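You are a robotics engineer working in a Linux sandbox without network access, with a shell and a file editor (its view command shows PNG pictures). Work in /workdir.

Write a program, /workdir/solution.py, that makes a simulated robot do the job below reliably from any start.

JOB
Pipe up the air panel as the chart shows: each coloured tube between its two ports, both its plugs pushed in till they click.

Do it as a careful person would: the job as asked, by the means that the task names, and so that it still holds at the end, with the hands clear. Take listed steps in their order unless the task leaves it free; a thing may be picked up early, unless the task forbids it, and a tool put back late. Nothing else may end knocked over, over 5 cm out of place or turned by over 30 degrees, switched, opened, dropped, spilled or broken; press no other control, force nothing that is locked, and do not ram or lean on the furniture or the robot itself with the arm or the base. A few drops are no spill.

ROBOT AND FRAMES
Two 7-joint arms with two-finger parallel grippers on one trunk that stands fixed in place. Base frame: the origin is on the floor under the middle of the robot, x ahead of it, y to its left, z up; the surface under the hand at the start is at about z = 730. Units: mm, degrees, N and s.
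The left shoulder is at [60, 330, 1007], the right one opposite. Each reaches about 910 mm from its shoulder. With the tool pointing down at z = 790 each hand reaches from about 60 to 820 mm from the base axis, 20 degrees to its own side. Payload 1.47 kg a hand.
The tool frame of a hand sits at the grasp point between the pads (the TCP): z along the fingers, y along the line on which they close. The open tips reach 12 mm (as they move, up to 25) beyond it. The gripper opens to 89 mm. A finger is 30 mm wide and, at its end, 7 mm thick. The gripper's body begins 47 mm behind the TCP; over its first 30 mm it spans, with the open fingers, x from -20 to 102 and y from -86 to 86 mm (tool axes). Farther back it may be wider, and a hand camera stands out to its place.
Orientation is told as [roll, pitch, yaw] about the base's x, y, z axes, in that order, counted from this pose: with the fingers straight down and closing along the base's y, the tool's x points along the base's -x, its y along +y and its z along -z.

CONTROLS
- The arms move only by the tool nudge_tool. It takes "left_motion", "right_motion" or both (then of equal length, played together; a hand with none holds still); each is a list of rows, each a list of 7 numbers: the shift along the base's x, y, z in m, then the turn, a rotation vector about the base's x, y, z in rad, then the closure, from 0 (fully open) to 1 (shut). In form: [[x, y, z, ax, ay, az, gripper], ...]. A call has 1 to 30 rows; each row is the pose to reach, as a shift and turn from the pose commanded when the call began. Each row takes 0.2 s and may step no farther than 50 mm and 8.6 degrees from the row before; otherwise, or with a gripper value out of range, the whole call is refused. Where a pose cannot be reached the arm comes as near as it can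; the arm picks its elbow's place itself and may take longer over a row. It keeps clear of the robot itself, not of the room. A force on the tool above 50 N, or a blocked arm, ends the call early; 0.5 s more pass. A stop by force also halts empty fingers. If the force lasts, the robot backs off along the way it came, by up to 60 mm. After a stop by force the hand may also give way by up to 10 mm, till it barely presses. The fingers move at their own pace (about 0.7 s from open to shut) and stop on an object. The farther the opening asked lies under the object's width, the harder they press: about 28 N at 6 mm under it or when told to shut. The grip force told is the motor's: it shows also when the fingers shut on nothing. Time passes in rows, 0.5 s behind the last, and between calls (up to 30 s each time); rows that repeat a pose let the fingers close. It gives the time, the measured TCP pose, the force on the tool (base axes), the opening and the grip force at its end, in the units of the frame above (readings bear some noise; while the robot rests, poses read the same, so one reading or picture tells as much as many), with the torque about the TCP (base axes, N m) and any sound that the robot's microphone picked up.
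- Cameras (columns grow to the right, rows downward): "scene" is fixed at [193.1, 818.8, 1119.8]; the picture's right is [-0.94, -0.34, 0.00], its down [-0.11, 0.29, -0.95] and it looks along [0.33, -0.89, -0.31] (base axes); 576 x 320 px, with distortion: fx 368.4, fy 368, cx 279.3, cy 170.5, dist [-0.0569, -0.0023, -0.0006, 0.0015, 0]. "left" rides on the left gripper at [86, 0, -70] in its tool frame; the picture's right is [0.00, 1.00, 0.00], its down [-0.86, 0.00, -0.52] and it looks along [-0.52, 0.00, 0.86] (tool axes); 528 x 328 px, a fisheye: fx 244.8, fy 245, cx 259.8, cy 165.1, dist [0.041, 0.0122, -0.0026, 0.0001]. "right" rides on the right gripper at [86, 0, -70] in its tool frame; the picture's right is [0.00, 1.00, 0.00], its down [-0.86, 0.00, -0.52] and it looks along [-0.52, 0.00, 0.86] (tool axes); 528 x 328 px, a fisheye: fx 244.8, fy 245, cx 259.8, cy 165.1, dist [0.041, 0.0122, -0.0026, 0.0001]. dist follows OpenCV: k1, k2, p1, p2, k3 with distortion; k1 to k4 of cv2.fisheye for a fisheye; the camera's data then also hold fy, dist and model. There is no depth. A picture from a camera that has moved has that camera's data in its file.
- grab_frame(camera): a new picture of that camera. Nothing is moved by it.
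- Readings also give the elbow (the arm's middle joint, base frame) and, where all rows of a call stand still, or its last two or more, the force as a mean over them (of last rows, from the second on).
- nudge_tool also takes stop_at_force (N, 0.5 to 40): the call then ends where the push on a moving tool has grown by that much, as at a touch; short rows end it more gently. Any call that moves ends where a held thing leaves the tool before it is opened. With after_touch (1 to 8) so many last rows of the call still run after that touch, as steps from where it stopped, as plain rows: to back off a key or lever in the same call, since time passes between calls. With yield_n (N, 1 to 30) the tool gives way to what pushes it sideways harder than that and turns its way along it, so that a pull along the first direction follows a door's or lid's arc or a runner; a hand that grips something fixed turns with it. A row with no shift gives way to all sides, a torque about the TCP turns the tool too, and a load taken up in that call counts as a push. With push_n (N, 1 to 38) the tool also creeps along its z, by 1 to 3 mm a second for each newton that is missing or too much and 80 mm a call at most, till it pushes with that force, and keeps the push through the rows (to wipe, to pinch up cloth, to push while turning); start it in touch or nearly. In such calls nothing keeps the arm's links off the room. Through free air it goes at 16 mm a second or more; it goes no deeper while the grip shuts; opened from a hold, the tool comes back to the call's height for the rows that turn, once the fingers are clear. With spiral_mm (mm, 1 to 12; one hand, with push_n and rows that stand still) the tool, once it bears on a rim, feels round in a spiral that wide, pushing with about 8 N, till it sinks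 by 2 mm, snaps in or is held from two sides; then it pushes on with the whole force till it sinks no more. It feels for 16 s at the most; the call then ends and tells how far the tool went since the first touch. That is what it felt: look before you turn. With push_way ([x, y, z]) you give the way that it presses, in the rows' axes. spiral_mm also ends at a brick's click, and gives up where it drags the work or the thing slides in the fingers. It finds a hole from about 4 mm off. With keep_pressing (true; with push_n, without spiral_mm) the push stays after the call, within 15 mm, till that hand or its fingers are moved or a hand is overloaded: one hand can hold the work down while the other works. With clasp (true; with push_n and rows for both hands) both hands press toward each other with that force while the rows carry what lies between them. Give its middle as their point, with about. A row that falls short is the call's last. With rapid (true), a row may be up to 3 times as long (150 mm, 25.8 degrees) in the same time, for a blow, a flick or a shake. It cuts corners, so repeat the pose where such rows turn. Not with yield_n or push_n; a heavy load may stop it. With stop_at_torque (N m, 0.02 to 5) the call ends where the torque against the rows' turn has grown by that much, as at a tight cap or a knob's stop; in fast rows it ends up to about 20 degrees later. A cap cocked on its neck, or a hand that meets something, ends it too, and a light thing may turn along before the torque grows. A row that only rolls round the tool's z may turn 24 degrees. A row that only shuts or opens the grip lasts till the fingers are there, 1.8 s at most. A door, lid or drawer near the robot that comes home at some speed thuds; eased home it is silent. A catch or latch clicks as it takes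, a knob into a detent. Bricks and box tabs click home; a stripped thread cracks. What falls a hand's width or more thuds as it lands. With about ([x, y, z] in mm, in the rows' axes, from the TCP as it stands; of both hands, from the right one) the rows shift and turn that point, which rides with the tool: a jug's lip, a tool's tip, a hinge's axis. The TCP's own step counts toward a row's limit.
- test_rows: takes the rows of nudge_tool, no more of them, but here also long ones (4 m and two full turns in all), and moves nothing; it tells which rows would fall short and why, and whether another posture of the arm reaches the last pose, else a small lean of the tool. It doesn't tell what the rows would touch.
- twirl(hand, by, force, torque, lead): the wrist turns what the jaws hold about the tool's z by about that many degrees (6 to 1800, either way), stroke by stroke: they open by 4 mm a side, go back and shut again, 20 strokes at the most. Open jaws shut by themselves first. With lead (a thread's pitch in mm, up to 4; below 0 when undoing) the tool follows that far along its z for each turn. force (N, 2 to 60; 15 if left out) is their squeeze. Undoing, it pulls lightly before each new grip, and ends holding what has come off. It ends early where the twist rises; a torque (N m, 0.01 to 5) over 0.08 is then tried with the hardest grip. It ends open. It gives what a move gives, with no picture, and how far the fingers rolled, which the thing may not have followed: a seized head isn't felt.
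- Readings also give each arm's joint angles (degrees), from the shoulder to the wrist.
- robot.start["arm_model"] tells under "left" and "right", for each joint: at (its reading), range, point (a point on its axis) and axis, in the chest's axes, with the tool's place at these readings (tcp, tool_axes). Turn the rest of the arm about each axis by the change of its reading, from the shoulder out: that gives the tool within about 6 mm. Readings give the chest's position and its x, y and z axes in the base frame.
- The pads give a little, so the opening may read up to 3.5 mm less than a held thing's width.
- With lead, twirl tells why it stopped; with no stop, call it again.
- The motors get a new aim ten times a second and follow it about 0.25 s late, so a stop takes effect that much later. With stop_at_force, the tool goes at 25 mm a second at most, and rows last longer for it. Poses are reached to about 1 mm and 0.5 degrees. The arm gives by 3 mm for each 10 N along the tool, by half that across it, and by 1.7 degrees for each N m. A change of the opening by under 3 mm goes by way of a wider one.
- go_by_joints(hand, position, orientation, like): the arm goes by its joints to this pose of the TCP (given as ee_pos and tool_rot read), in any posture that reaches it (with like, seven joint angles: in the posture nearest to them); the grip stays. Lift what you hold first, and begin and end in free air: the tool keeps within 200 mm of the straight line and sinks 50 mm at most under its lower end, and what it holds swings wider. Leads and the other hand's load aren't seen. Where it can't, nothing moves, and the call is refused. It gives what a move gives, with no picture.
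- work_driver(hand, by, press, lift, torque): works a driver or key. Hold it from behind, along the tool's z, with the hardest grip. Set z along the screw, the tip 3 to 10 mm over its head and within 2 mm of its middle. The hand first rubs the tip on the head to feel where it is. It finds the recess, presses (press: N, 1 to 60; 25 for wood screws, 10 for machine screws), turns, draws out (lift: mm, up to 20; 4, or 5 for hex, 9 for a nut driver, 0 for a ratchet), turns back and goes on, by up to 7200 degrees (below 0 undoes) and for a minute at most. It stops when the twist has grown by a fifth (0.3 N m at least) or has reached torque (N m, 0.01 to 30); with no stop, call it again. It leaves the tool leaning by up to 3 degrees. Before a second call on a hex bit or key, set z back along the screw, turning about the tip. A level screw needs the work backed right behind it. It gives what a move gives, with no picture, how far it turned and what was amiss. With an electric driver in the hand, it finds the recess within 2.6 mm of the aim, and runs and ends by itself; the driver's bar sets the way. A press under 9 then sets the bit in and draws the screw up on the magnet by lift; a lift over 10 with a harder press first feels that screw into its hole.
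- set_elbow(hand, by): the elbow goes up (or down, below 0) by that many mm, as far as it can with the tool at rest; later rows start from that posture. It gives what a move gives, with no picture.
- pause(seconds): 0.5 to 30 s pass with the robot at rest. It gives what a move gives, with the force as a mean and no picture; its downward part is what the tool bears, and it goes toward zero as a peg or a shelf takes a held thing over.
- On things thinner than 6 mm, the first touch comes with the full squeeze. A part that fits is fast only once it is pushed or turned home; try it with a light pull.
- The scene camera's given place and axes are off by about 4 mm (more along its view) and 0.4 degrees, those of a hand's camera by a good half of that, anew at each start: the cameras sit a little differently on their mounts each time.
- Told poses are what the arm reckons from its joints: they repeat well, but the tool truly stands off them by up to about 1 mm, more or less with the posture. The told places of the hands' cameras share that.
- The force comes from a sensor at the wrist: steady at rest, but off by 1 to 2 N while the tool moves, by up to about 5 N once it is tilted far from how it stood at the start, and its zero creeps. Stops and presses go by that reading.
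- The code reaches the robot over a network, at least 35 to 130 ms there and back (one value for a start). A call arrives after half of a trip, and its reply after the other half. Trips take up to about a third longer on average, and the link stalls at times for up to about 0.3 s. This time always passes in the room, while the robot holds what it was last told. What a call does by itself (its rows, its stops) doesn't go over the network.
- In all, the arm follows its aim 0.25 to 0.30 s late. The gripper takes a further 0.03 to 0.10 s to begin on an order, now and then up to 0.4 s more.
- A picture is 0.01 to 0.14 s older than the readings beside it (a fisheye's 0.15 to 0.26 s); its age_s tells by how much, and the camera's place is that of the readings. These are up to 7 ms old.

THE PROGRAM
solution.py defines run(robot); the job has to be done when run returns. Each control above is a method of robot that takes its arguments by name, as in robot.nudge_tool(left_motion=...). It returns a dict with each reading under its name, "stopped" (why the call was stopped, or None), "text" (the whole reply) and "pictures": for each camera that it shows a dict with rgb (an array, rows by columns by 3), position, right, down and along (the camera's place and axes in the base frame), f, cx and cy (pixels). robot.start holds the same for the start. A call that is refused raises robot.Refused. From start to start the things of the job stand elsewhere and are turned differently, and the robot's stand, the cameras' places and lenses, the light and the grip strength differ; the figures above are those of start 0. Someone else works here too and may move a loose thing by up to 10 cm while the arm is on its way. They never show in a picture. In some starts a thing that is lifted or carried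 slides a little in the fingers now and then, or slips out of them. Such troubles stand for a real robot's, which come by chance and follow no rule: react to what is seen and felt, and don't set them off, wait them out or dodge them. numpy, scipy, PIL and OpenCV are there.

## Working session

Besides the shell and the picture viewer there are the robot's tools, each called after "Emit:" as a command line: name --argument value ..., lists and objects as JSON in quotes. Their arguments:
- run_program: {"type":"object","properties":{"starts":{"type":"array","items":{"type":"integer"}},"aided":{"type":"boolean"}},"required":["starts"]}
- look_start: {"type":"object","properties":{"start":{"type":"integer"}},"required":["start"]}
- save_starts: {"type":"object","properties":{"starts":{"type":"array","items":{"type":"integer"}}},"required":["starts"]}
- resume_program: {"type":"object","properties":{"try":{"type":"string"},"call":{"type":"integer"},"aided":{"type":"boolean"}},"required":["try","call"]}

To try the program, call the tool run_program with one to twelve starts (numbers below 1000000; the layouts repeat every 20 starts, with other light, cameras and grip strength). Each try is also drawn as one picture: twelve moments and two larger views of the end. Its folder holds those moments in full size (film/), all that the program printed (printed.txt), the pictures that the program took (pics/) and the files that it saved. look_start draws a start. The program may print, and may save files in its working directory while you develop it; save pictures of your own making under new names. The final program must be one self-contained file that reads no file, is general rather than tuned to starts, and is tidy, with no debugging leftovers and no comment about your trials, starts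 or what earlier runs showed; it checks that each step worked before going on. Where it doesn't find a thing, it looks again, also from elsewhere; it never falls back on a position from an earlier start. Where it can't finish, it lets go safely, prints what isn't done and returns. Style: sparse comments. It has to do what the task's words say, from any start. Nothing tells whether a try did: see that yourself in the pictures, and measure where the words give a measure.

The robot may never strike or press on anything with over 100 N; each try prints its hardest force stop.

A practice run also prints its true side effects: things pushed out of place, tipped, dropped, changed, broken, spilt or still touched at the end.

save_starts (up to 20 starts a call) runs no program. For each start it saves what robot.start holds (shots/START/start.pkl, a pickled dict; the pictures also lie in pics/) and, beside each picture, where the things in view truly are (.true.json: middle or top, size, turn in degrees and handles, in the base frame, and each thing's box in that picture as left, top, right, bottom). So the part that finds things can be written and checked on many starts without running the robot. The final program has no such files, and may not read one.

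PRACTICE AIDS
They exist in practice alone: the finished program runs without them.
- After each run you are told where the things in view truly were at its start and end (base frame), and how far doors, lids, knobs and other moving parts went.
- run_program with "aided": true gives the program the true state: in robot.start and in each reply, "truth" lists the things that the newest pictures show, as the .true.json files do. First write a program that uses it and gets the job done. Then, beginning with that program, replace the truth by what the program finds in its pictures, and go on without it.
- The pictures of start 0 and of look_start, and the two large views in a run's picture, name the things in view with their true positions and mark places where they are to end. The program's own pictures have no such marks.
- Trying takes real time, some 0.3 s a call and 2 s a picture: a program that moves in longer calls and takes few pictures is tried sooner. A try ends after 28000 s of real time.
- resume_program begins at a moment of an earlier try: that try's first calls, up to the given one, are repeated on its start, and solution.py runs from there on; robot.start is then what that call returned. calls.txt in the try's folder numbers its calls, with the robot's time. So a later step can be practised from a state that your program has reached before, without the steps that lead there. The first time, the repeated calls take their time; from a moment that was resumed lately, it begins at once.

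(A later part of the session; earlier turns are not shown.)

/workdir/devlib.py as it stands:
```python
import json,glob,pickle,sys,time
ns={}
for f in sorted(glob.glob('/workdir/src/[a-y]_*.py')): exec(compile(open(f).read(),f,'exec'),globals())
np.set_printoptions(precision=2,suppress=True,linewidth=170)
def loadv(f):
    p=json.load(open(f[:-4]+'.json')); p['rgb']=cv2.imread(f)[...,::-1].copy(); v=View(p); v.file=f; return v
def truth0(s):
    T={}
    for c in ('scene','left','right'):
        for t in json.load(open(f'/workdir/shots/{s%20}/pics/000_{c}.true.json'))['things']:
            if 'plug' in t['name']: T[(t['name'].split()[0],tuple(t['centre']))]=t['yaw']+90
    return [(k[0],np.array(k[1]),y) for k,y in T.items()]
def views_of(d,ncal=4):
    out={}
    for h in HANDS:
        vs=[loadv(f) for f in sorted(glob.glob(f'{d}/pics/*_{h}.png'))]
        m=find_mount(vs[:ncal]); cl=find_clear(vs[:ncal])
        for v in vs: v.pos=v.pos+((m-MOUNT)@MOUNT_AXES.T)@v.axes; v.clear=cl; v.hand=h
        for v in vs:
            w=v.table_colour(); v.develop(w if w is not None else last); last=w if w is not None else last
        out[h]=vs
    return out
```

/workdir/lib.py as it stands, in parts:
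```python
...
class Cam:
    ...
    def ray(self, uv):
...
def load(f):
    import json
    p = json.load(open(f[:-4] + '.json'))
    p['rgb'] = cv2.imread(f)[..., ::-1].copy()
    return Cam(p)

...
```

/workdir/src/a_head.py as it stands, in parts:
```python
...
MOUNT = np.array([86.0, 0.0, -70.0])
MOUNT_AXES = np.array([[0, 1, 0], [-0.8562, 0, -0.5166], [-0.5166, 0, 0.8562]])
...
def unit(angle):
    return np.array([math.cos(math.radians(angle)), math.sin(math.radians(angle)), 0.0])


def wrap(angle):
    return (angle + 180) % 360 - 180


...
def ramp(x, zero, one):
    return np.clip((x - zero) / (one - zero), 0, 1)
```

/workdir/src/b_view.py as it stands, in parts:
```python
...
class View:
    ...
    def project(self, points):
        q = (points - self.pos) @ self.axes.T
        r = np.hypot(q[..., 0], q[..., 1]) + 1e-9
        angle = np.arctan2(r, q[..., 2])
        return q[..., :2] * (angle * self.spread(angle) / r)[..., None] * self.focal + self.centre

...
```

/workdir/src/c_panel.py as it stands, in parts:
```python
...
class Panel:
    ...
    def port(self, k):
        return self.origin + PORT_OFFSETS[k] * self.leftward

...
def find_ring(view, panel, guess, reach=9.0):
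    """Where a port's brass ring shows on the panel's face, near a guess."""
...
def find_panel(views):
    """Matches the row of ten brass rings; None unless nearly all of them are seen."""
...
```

```bash
cd /workdir && sed -i 's/-192.0, -320.0/-190.0, -320.0/' src/a_head.py && cat > t9.py <<'E'
from devlib import *
out=[]
for s in range(1,13):
    V=views_of(f'runs/005_start{s}'); vs=V['left']+V['right']
    p=find_panel(vs)
    seen=[(v,k,find_ring(v,p,p.port(k))) for v in vs for k in range(10)]
    seen=[(v,k,v.project(r)) for v,k,r in seen if r is not None]
    piv=np.array([0,0,0.])
    F=(np.array([0,0,0.])-MOUNT)@MOUNT_AXES.T
    def cam(v,d):
        c=copy.copy(v); R=Rotation.from_rotvec(np.radians(d[:3])).as_matrix()
        tcp=v.pos+F@v.axes
        c.axes=R@v.axes; c.pos=tcp-(F+d[3:])@c.axes
        return c
    def res(x,w):
        q=Panel(x[:3],x[3]); cs={id(v):cam(v,x[4:10] if v.hand=='left' else x[10:16]) for v in vs}
        return np.r_[np.concatenate([cs[id(v)].project(q.port(k))-u for v,k,u in seen])/.3,x[4:]/np.tile([.3,.3,.3,w,w,w],2)]
    for w in (.01,2):
        r=least_squares(res,np.r_[p.origin,p.yaw,np.zeros(12)],args=(w,),loss='soft_l1')
        e=res(r.x,w)[:-12]*.3
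        print(s,w,r.x[:4],r.x[4:10],r.x[10:],'rms',e.std().round(2))
    out.append(r.x)
print(np.mean(out,0),np.std(out,0))
E
python t9.py
```

```text
1 0.01 [635.1  150.02 775.19   0.01] [ 0.42  0.13 -0.38  0.    0.    0.  ] [ 0.38 -0.5   0.17 -0.   -0.    0.  ] rms 0.38
1 2 [633.23 150.96 775.32   0.08] [ 0.36 -0.2  -0.28  0.87  1.41  3.04] [-0.   -0.23  0.18 -2.12 -0.31  3.08] rms 0.25
2 0.01 [585.21 -49.55 774.01   0.12] [ 0.41 -0.02 -0.14  0.   -0.    0.  ] [ 0.42 -0.05  0.11 -0.    0.    0.  ] rms 0.27
2 2 [584.35 -49.52 775.08   0.02] [ 0.26 -0.15 -0.16  0.5  -0.76  2.31] [ 0.33  0.13  0.   -0.92 -0.02  2.32] rms 0.16
3 0.01 [586.67  -0.73 774.92  -0.06] [ 0.32  0.06 -0.15  0.    0.    0.  ] [ 0.65 -0.19 -0.1  -0.   -0.    0.  ] rms 0.22
3 2 [585.36  -0.95 775.08  -0.02] [ 0.32 -0.13 -0.08  1.04  1.26  2.06] [ 0.24 -0.03 -0.07 -0.44 -0.88  1.93] rms 0.11
4 0.01 [585.97  48.22 773.48  -0.02] [ 0.32 -0.34  0.   -0.   -0.    0.  ] [-0.14  0.18  0.26  0.    0.    0.  ] rms 0.59
4 2 [582.93  47.21 777.42  -0.36] [-0.2  -0.05 -0.31 -0.86 -3.56  4.33] [-0.29  0.08 -0.01  2.34  0.17  5.77] rms 0.36
5 0.01 [535.43 149.38 772.59   0.21] [ 0.06 -0.33 -0.11 -0.    0.    0.  ] [ 0.51  0.02  0.    0.   -0.    0.  ] rms 0.35
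5 2 [534.22 150.19 774.51   0.05] [ 0.06 -0.1  -0.22 -1.95 -0.78  2.07] [ 0.3  -0.12 -0.09  0.38 -0.58  2.38] rms 0.19
6 0.01 [635.6   -0.5  773.38   0.13] [ 0.3  -0.02  0.18 -0.    0.    0.  ] [-0.05 -0.07 -0.01  0.   -0.    0.  ] rms 0.32
6 2 [634.73   0.37 774.92   0.09] [ 0.04  0.04  0.13 -1.7  -1.49  2.4 ] [-0.31 -0.12  0.03 -0.27 -1.56  2.15] rms 0.21
7 0.01 [537.77  49.01 774.41  -0.07] [ 0.4  -0.15  0.06 -0.    0.    0.  ] [ 0.7  -0.08  0.17 -0.   -0.    0.  ] rms 0.22
7 2 [536.17  48.79 774.86   0.07] [ 0.33 -0.21  0.19  0.18  1.01  1.99] [ 0.26 -0.13  0.29  0.42 -1.2   1.02] rms 0.12
8 0.01 [636.32 147.96 773.39  -0.15] [ 0.04 -0.05  0.04 -0.    0.    0.  ] [ 0.    0.17 -0.18  0.   -0.    0.  ] rms 0.28
8 2 [635.57 148.55 774.47  -0.08] [-0.09  0.03  0.02 -1.44 -0.71  1.67] [-0.16 -0.05 -0.08  1.13 -1.17  0.85] rms 0.18
9 0.01 [585.62  49.82 774.4    0.03] [ 0.43  0.26 -0.18  0.    0.    0.  ] [ 0.56 -0.3   0.01 -0.   -0.    0.  ] rms 0.46
9 2 [584.24  48.26 774.95  -0.01] [ 0.35  0.08 -0.19  2.07  0.48  2.74] [ 0.2  -0.04 -0.03  0.39 -0.65  2.54] rms 0.39
10 0.01 [535.9  150.24 773.65  -0.03] [ 0.37  0.18 -0.08  0.   -0.    0.  ] [ 0.21 -0.23  0.36 -0.    0.   -0.  ] rms 0.45
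10 2 [535.04 147.86 775.09  -0.16] [ 0.12  0.   -0.1   3.32 -1.2   2.53] [0.58 0.18 0.19 0.34 2.01 2.71] rms 0.23
11 0.01 [585.93  49.47 774.1   -0.07] [ 0.19 -0.02 -0.3  -0.    0.    0.  ] [ 0.1  -0.34  0.11  0.   -0.    0.  ] rms 0.28
11 2 [585.39  49.59 775.9   -0.01] [ 0.11  0.08 -0.29 -0.81 -1.02  1.63] [-0.15 -0.35  0.17  0.34 -2.    2.46] rms 0.17
12 0.01 [537.   -50.87 774.38  -0.16] [ 0.04 -0.04 -0.01 -0.   -0.    0.  ] [0.28 0.32 0.19 0.   0.   0.  ] rms 0.45
12 2 [534.37 -50.15 776.03  -0.08] [-0.28 -0.06  0.06 -1.65  0.04  4.28] [ 0.07  0.05  0.23  0.68 -0.19  2.36] rms 0.16
[580.47  57.6  775.3   -0.03   0.12  -0.06  -0.1   -0.04  -0.44   2.59   0.09  -0.05   0.07   0.19  -0.53   2.46] [37.79 72.93  0.78  0.12  0.21  0.1   0.16  1.59  1.34  0.86  0.26  0.14  0.13  1.04  0.98  1.17]
```

```bash
cd /workdir && ls runs/003_start0/pics | grep png | tr '\n' ' '; cat runs/003_start0/calls.txt | cut -c1-150; python - <<'E'
import pickle,numpy as np,cv2,glob
for s in range(20):
    S=pickle.load(open(f'shots/{s}/start.pkl','rb'))
    print(s,S['left_ee_pos'],S['left_tool_rot'],np.round(S['left_joint angles']),S['right_ee_pos'],np.round(S['right_joint angles']))
fs=sorted(glob.glob('runs/003_start0/pics/*_left.png'))[1:]
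ims=[cv2.resize(cv2.imread(f)[150:328,190:330],None,fx=3.2,fy=3.2,interpolation=cv2.INTER_CUBIC) for f in fs][:8]
while len(ims)%4: ims.append(ims[0]*0)
cv2.imwrite('v/a.png',np.vstack([np.hstack(ims[i:i+4]) for i in range(0,len(ims),4)]))
E
```

```text
000_left.png 000_right.png 000_scene.png 005_left.png 007_left.png 009_left.png 010_scene.png 012_left.png 013_scene.png 015_left.png 017_left.png 029_left.png 030_scene.png 1 1.6 s nudge_tool
2 4.1 s nudge_tool
3 5.1 s nudge_tool
4 5.2 s grab_frame
5 6.6 s nudge_tool
6 6.6 s grab_frame
7 7.8 s nudge_tool
8 7.8 s grab_frame
9 7.9 s grab_frame
10 10.5 s nudge_tool
11 10.5 s grab_frame
12 10.5 s grab_frame
13 11.9 s nudge_tool
14 12.0 s grab_frame
15 13.0 s nudge_tool
16 13.0 s grab_frame
17 14.2 s nudge_tool
18 15.4 s nudge_tool
19 16.6 s nudge_tool
20 17.8 s nudge_tool
21 19.0 s nudge_tool
22 20.1 s nudge_tool
23 21.3 s nudge_tool
24 22.3 s nudge_tool
25 23.7 s nudge_tool
26 23.8 s grab_frame
27 23.8 s grab_frame
0 [425.7, 181.3, 1058.1] [0.0, -0.1, 0.0] [  39.  -17.  -15.  119.   -4.   78. -154.] [405.7, -221.0, 1064.4] [  78.  -36.  -45.  122.  -24.   86. -139.]
1 [478.9, 433.8, 1073.4] [0.0, 0.0, 0.2] [-68. -14.  47. 109.  10.  81. 157.] [537.0, -84.3, 1023.9] [   1.   13.   30.   93.   -7.   76. -148.]
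2 [380.9, 90.8, 1127.6] [0.0, 0.0, 0.0] [  43.  -14.   -6.  105.   -1.   89. -142.] [352.8, -169.6, 1094.6] [  63.  -31.  -25.  122.  -13.   87. -138.]
3 [370.1, 127.2, 1105.9] [0.0, 0.0, 0.0] [  61.  -22.  -22.  114.   -8.   86. -139.] [434.4, -161.0, 1023.5] [  83.  -22.  -50.  121.  -18.   74. -141.]
4 [354.0, 167.7, 1103.2] [-0.2, 0.0, 0.0] [  61.  -30.  -23.  120.  -11.   88. -139.] [380.1, -95.5, 1122.7] [  45.  -15.   -7.  107.   -2.   88. -142.]
5 [441.7, 435.1, 1025.1] [0.0, 0.1, -0.1] [-39. -17.  21. 124.   6.  73. 159.] [499.5, 26.8, 1028.0] [  27.   18.   15.   84.   -5.   78. -138.]
6 [440.9, 142.5, 1031.5] [0.0, 0.1, 0.1] [  84.  -17.  -51.  117.  -14.   75. -142.] [414.1, -207.2, 1063.4] [  80.  -33.  -46.  120.  -23.   84. -139.]
7 [385.2, 255.8, 1102.5] [0.1, -0.1, 0.0] [  84.  -47.  -43.  118.  -30.   98. -134.] [442.8, -137.0, 1036.6] [  60.  -11.  -30.  116.   -6.   74. -148.]
8 [457.9, 427.9, 1060.5] [0.0, 0.0, 0.0] [-80. -26.  54. 115.  21.  82. 147.] [459.8, -54.9, 1111.8] [  28.    2.    7.   91.   -0.   87. -145.]
9 [413.6, 208.0, 1070.8] [0.0, 0.0, 0.0] [  85.  -36.  -48.  119.  -26.   87. -136.] [448.3, -113.1, 1025.1] [  36.   -6.   -6.  114.   -1.   72. -150.]
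10 [371.8, 417.5, 1079.1] [0.0, 0.0, -0.1] [-35. -31.  14. 126.   7.  84. 156.] [462.5, 20.6, 1068.9] [  34.   11.    8.   87.   -2.   82. -138.]
11 [358.1, 159.1, 1103.7] [-0.1, 0.0, 0.1] [  62.  -29.  -24.  119.  -11.   88. -138.] [372.1, -122.5, 1111.5] [  59.  -21.  -20.  112.   -7.   87. -140.]
12 [452.0, 100.4, 1051.6] [0.0, 0.0, 0.0] [  28.   -5.    3.  108.    0.   76. -150.] [376.2, -269.3, 1113.3] [  75.  -44.  -39.  119.  -26.   97. -139.]
13 [476.6, 312.7, 1044.6] [0.0, 0.0, -0.1] [-74. -31.  61. 116.  27.  82. 159.] [487.5, -119.5, 1033.2] [  23.   -0.    3.  106.    0.   74. -154.]
14 [415.0, 205.3, 1066.8] [0.0, 0.0, 0.0] [  38.  -21.  -15.  120.   -6.   80. -156.] [417.7, -199.2, 1046.9] [  81.  -32.  -48.  122.  -23.   81. -138.]
15 [458.2, 371.2, 1029.0] [0.0, 0.0, 0.0] [-33. -17.  24. 122.   7.  73. 168.] [387.4, -56.9, 1049.9] [  36.  -10.    4.  114.    1.   76. -141.]
16 [417.7, 276.0, 1080.6] [0.0, 0.0, 0.0] [  50.  -28.  -32.  120.  -14.   84. -157.] [460.1, -50.3, 1045.9] [  28.    2.    7.  102.   -0.   76. -145.]
17 [341.6, 192.1, 1125.6] [0.0, 0.0, 0.0] [  64.  -35.  -25.  118.  -14.   94. -138.] [377.3, -106.7, 1111.9] [  46.  -17.   -9.  110.   -3.   86. -142.]
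18 [414.0, 207.0, 1034.1] [0.0, 0.0, 0.0] [  78.  -32.  -46.  125.  -23.   79. -139.] [383.2, -82.8, 1087.2] [  44.  -14.   -5.  112.   -1.   82. -141.]
19 [486.5, 311.6, 1025.8] [0.0, 0.0, 0.0] [ -86.   46.  113.  115.  -42.   88. -143.] [377.2, -107.4, 1087.6] [  53.  -18.  -15.  115.   -5.   83. -140.]
```

View /workdir/v/a.png

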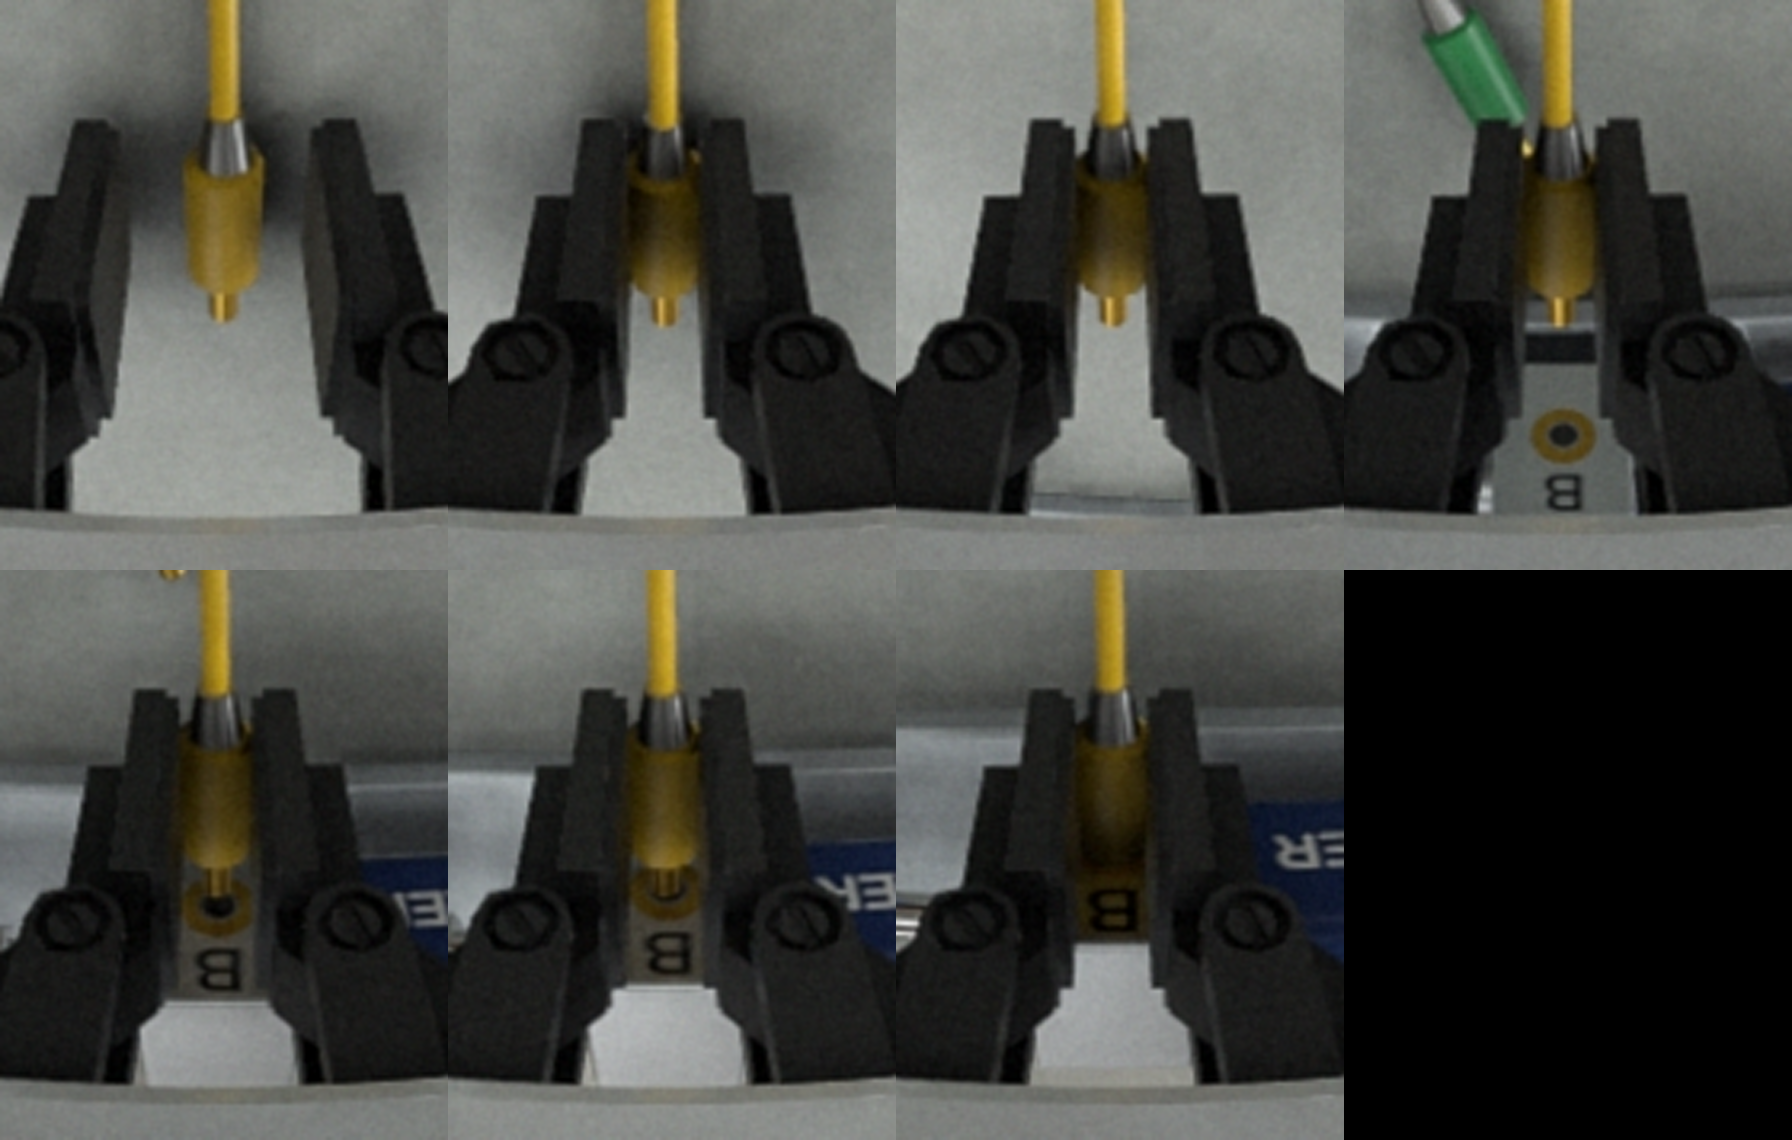

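```bash
cd /workdir/src && cat > d_plugs.py <<'E'


# ---------------------------------------------------------------- plugs and tubes

# A plug along its axis, from its middle: brass stem, coloured body, ferrule and the tube's first bit.
TIP, SHOULDER_AT, BACK, TAIL = 24.0, 12.0, -14.0, -24.0
BODY_RADIUS = 6.5
PARTS = ((TAIL - 8, TAIL, 2.0), (TAIL, BACK, 3.8), (BACK, SHOULDER_AT, BODY_RADIUS), (SHOULDER_AT, TIP, 2.5))


@dataclass(eq=False)
class Plug:
    colour: str
    centre: np.ndarray
    heading: float
    rise: float = 0.0
    score: float = 0.0

    @property
    def axis(self):
        return unit(self.heading) * math.cos(math.radians(self.rise)) + UP * math.sin(math.radians(self.rise))

    def at(self, s):
        return self.centre + s * self.axis


class Patch:
    """The pixels of one view round a plug, to be compared with a drawing of it."""

    def __init__(self, view, colour, centre, radius=40.0):
        self.pos, self.colour = view.pos, colour
        self.pixel = np.linalg.norm(centre - view.pos) / view.focal[0]
        u, v = view.project(centre)
        rows, cols = np.indices(view.clear.shape)
        near = (np.hypot(cols - u, rows - v) < radius / self.pixel) & (view.clear > 0.5)
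        if self.pixel < 0.9:
            near &= (rows + cols) % 2 == 0
        self.rays = view.ray(np.stack([cols[near], rows[near]], -1))
        self.paint, self.brass = view.maps[colour][near], view.brass[near]
        others = np.max([view.maps[c][near] for c in CHROMA if c not in (colour, "yellow")], 0)
        self.weight = 1 - 0.8 * others

    def draw(self, plug):
        """How much of each pixel the tube, ferrule, body and stem cover."""
        axis, offset = plug.axis, self.pos - plug.centre
        cos = self.rays @ axis
        sin = np.sqrt(np.maximum(1 - cos * cos, 1e-3))
        side = np.abs(self.rays @ np.cross(axis, offset)) / sin
        along = (offset @ axis - cos * (self.rays @ offset)) / (sin * sin)
        soft = 2.2 * self.pixel
        covers = []
        for start, end, radius in PARTS:
            cap = np.sqrt(np.maximum(radius ** 2 - side ** 2, 0)) * np.abs(cos) / sin
            inside = (np.minimum(along - start, end - along) + cap) * sin
            covers.append(np.clip((radius - side) / soft + 0.5, 0, 1) * np.clip(inside / soft + 0.5, 0, 1))
        free = 1.0
        for k in range(4) if offset @ axis < 0 else range(3, -1, -1):
            covers[k], free = covers[k] * free, free * (1 - covers[k])
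        return covers

    def misfit(self, plug):
        tube, _, body, stem = self.draw(plug)
        if self.colour == "yellow":
            return (self.paint - body - 0.7 * (tube + stem)) * self.weight
        return np.r_[(self.paint - body - 0.7 * tube) * self.weight, 1.5 * (self.brass - 0.8 * stem) * self.weight]

    def evidence(self, plug):
        """Sums for the share of the body and the stem that show, and of paint beside the plug."""
        tube, ferrule, body, stem = self.draw(plug)
        return np.array([[part @ (seen * self.weight), part @ self.weight] for part, seen in
                         ((body ** 2, self.paint), (stem ** 2, self.brass), (ferrule ** 2, self.paint))])


def fit_plug(views, colour, centre, table, headings=range(0, 360, 20)):
    """The pose of a plug near a place that best explains the pictures, with a score up to 1."""
    patches = [p for p in (Patch(v, colour, centre) for v in views) if len(p.rays) > 150]
    patches = sorted(patches, key=lambda p: p.pixel)[:4]
    if not patches:
        return None
    lying = table + BODY_RADIUS

    def misfit(p, hold=1.0):
        plug = Plug(colour, p[:3], p[3], p[4])
        sunk = max(lying + 10 * abs(math.sin(math.radians(p[4]))) - p[2], 0)
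        priors = [hold * 0.05 * (p[2] - lying), hold * 0.04 * p[4], sunk]
        return np.concatenate([patch.misfit(plug) for patch in patches] + [priors])

    def refine(p, hold=1.0):
        return least_squares(lambda d: misfit(p + d - 100, hold), np.full(5, 100.0), diff_step=2e-3,
                             x_scale=[1, 1, 1, 4, 4], max_nfev=12, xtol=1e-4, ftol=1e-3)

    starts = sorted((np.array([*(centre + unit(h)), h, 0.0]) for h in headings), key=lambda p: np.sum(misfit(p) ** 2))
    starts = starts[:1] + [p for p in starts if abs(wrap(p[3] - starts[0][3])) > 90][:1]
    start, fit = min(((p, refine(p)) for p in starts), key=lambda pair: pair[1].cost)
    pose = start + fit.x - 100
    if pose[2] < lying + 2.5 and abs(pose[4]) < 7:
        pose = pose + refine(pose, 200).x - 100
    plug = Plug(colour, pose[:3], wrap(pose[3]), pose[4])
    sums = sum(patch.evidence(plug) for patch in patches)
    body, stem, ferrule = sums[:, 0] / (sums[:, 1] + 1)
    plug.score = body * (0.5 + 0.5 * ramp(stem, 0.1, 0.45)) * (1 - 0.5 * ramp(ferrule, 0.5, 0.9))
    return plug


class Survey:
    """Where each colour lies before the panel, seen from several places at once."""

    CELL = 2.0

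    def __init__(self, views, panel, low, high):
        self.views, self.panel, self.low = views, panel, np.array(low, float)
        x, y = np.mgrid[low[0]:high[0]:self.CELL, low[1]:high[1]:self.CELL]
        self.grid = np.stack([x, y, np.full_like(x, panel.table)], -1)
        self.line, self.line_z, self.blob, self.blob_z = np.zeros((4, len(COLOURS), *x.shape), np.float32)
        disc = cv2.getStructuringElement(cv2.MORPH_ELLIPSE, (7, 7)).astype(np.float32)
        logs = [np.log(np.dstack([v.maps[c] for c in COLOURS]) + 0.06) for v in views]
        gap, offset = panel.gap(self.grid), panel.offset(self.grid)
        beside = (offset > PORT_OFFSETS[0] + 60) | (offset < PORT_OFFSETS[-1] - 70)
        for height in np.arange(3.0, 66.0, 3.5):
            points = self.grid + height * UP
            total, weights = 0.0, 0.0
            for view, log in zip(views, logs):
                pixels = view.project(points).astype(np.float32)
                weight = cv2.remap(view.clear, pixels, None, cv2.INTER_LINEAR)
                weight *= np.minimum(330 ** 2 / np.sum((points - view.pos) ** 2, -1), 1) ** 1.5
                total = total + weight[..., None] * cv2.remap(log, pixels, None, cv2.INTER_LINEAR)
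                weights = weights + weight
            seen = np.exp((total + 0.03 * math.log(0.06)) / (weights[..., None] + 0.03)) - 0.06
            seen *= ((gap > (2 if height > 30 else 14)) | beside)[..., None] * (1 - 0.002 * height)
            for k in range(len(COLOURS)):
                layer = seen[..., k].astype(np.float32)
                for best, z, value in ((self.line, self.line_z, layer),
                                       (self.blob, self.blob_z, cv2.filter2D(layer, -1, disc / disc.sum()))):
                    z[k][value > best[k]] = height
                    np.maximum(best[k], value, out=best[k])

    def cell(self, point):
        index = np.round((point[:2] - self.low) / self.CELL).astype(int)
        return tuple(np.clip(index, 0, np.array(self.grid.shape[:2]) - 1))

    def plugs(self, colour, count, skip=()):
        """The best plugs of a colour, leaving out those at the places to skip."""
        k = COLOURS.index(colour)
        blob = self.blob[k].copy()
        for place in skip:
            blob[np.linalg.norm((self.grid - place)[..., :2], axis=-1) < 20] = 0
        found = []
        for _ in range(count + 4):
            at = np.unravel_index(blob.argmax(), blob.shape)
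            if blob[at] < 0.25 or sum(p.score > 0.7 for p in found) >= count:
                break
            near = np.linalg.norm(self.grid - self.grid[at], axis=-1) < 14
            near &= (blob > 0.75 * blob[at]) & (np.abs(self.blob_z[k] - self.blob_z[k][at]) < 8)
            centre = self.grid[near].mean(0) + max(self.blob_z[k][near].mean(), BODY_RADIUS) * UP
            plug = fit_plug(self.views, colour, centre, self.panel.table)
            blob[np.linalg.norm(self.grid - self.grid[at], axis=-1) < 12] = 0
            if plug is None or plug.score < 0.4:
                continue
            for s in (-10, 0, 10):
                blob[np.linalg.norm((self.grid - plug.at(s))[..., :2], axis=-1) < 9] = 0
            if all(np.linalg.norm(plug.centre - place) > 11 for place in [*skip, *(p.centre for p in found)]):
                found.append(plug)
        return sorted(found, key=lambda p: -p.score)[:count]

    def trace(self, first, second):
        """The tube from one plug to the other, as points some 2 mm apart."""
        k = COLOURS.index(first.colour)
        cost = 1 / (np.minimum(self.line[k], 0.6) + 0.03) ** 1.5
        index = np.arange(cost.size).reshape(cost.shape)
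        links = [(index[:-1], index[1:], 1), (index[:, :-1], index[:, 1:], 1),
                 (index[:-1, :-1], index[1:, 1:], 1.414), (index[:-1, 1:], index[1:, :-1], 1.414)]
        a, b = (np.concatenate([link[n].ravel() for link in links]) for n in (0, 1))
        length = np.concatenate([np.full(link[0].size, link[2]) for link in links])
        graph = sparse.csr_matrix(((cost.flat[a] + cost.flat[b]) * length, (a, b)), (cost.size, cost.size))
        start, end = (index[self.cell(p.at(TAIL - 4))] for p in (first, second))
        before = dijkstra(graph, directed=False, indices=end, return_predecessors=True)[1]
        path = [start]
        while path[-1] != end:
            path.append(before[path[-1]])
        points = self.grid.reshape(-1, 3)[path] + np.outer(ndimage.median_filter(self.line_z[k].flat[path], 21), UP)
        return ndimage.gaussian_filter1d(points, 2, axis=0, mode="nearest")
E
cd /workdir && cat >> devlib.py <<'E'
BGR={'red':(0,0,255),'blue':(255,0,0),'green':(0,160,0),'yellow':(0,200,230),'black':(0,0,0)}
def top(sv,plugs=(),paths=(),z=2):
    im=np.full((*sv.line.shape[1:],3),255,np.float32)
    for k,c in enumerate(COLOURS):
        a=np.clip(sv.line[k]*1.3,0,1)[...,None]; im=im*(1-a)+a*np.array(BGR[c])
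    im=cv2.resize(im.astype(np.uint8),None,fx=z,fy=z,interpolation=cv2.INTER_LINEAR)
    px=lambda p:(int((p[1]-sv.low[1])/sv.CELL*z+z/2),int((p[0]-sv.low[0])/sv.CELL*z+z/2))
    for P in paths:
        for p in P[::4]: cv2.circle(im,px(p),1,(255,0,255) if p[2]<sv.panel.table+12 else (255,255,0),-1)
    for p in plugs:
        cv2.arrowedLine(im,px(p.at(-24)),px(p.at(34)),(255,0,255),1,tipLength=.15)
    for k in range(10): cv2.circle(im,px(sv.panel.port(k)-3*sv.panel.inward),3,(0,100,200),-1)
    return im[::-1,::-1].copy()
E
python - <<'E'
import re
s=open('/workdir/devlib.py').read()
s=s.replace("((m-MOUNT)@MOUNT_AXES.T)@v.axes","((m-MOUNT)@MOUNT_AXES.T-[0,0,2.5])@v.axes")
open('/workdir/devlib.py','w').write(s)
E
cat > t10.py <<'E'
from devlib import *
ims=[];E=[]
for s in range(1,13):
    V=views_of(f'runs/005_start{s}'); vs=V['left']+V['right']
    p=find_panel(vs); t=time.time()
    use=V['left'][1:3]+V['right'][1:3]
    sv=Survey(use,p,p.origin[:2]+[-440,-640],p.origin[:2]+[10,600]); t1=time.time()
    T=truth0(s); P=[];paths=[]
    for c in COLOURS:
        f=sv.plugs(c,2); P+=f
        if len(f)<2: print('  missing',s,c)
        else: paths.append(sv.trace(*f))
    t2=time.time()
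    for q in P:
        n,cen,h=min((t for t in T if t[0]==q.colour),key=lambda t:np.linalg.norm(t[1]-q.centre))
        e=[*(q.centre-cen),wrap(q.heading-h),q.rise,q.score]; E.append(e)
        if np.linalg.norm(e[:3])>4 or abs(e[3])>8 or q.score<.7: print('  ',s,q.colour,cen,np.array(e))
    print(s,round(t1-t,1),round(t2-t1,1),[int(np.linalg.norm(np.diff(x,axis=0),axis=1).sum()) for x in paths])
    ims.append(top(sv,P,paths))
print(np.mean(E,0),np.std(E,0))
cv2.imwrite('v/a.png',np.vstack([ims[i] for i in (0,3,4,8)]))
E
python t10.py
```

```text
   1 yellow [561. 524. 736.] [-6.16 -1.98  2.03  0.58 -0.17  0.91]
1 1.0 1.4 [418, 422, 425, 422, 420]
   2 green [446.  26. 736.] [-3.22 -0.06  0.18 -0.03 -0.    0.64]
2 0.9 1.6 [352, 419, 429, 420, 419]
3 0.9 1.4 [378, 430, 426, 444, 413]
   4 red [ 503. -226.  736.] [-2.83  1.63  5.4  -0.67 -2.9   0.86]
   4 yellow [510. 381. 736.] [-5.01 -5.17  6.01 -0.03 -0.11  0.87]
   4 yellow [467. 302. 736.] [-3.11 -4.01  5.13  0.03 -0.5   0.86]
   4 green [466. 129. 736.] [-2.79 -1.3   2.64  0.4   0.01  0.79]
   4 green [505. 210. 736.] [-2.91 -2.    2.58  0.42  0.01  0.77]
4 0.9 1.7 [435, 425, 426, 417, 411]
   5 yellow [457. 418. 736.] [-3.94 -2.18 -0.09  0.09 -0.    0.89]
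   5 yellow [471. 507. 736.] [-4.05 -2.47 -0.1   0.15 -0.    0.89]
   5 green [401. 313. 736.] [-3.5  -2.2  -0.07  0.45 -0.01  0.85]
   5 green [391. 224. 736.] [-3.78 -2.68 -0.05  0.38 -0.01  0.84]
   5 blue [444. 181. 736.] [-3.42 -2.15 -0.03 -0.39  0.    0.83]
   5 black [351. 126. 737.] [-3.54 -3.51 -1.07  0.15 -0.    0.92]
   5 black [394.  47. 736.] [-3.88 -2.91 -0.02 -0.71  0.02  0.92]
5 0.9 1.5 [389, 420, 379, 416, 428]
6 1.0 1.4 [441, 429, 415, 420, 446]
7 0.9 1.6 [430, 338, 527, 416, 456]
8 0.9 1.6 [418, 434, 415, 415, 138]
9 0.9 1.5 [404, 441, 436, 424, 427]
10 0.9 1.5 [396, 408, 430, 421, 429]
11 0.9 1.7 [432, 424, 412, 420, 462]
   12 red [ 469. -352.  736.] [-2.98  2.12  2.03 -0.76 -0.    0.91]
   12 red [ 484. -441.  736.] [-3.48  3.23  2.02 -0.73 -0.    0.89]
   12 black [ 470. -228.  736.] [-3.65  1.94  2.02 -1.25 -0.    0.9 ]
12 0.9 1.6 [107, 420, 425, 415, 431]
[-1.92 -0.56  0.44 -0.1  -0.05  0.88] [1.13 1.4  1.38 0.47 0.32 0.04]
```

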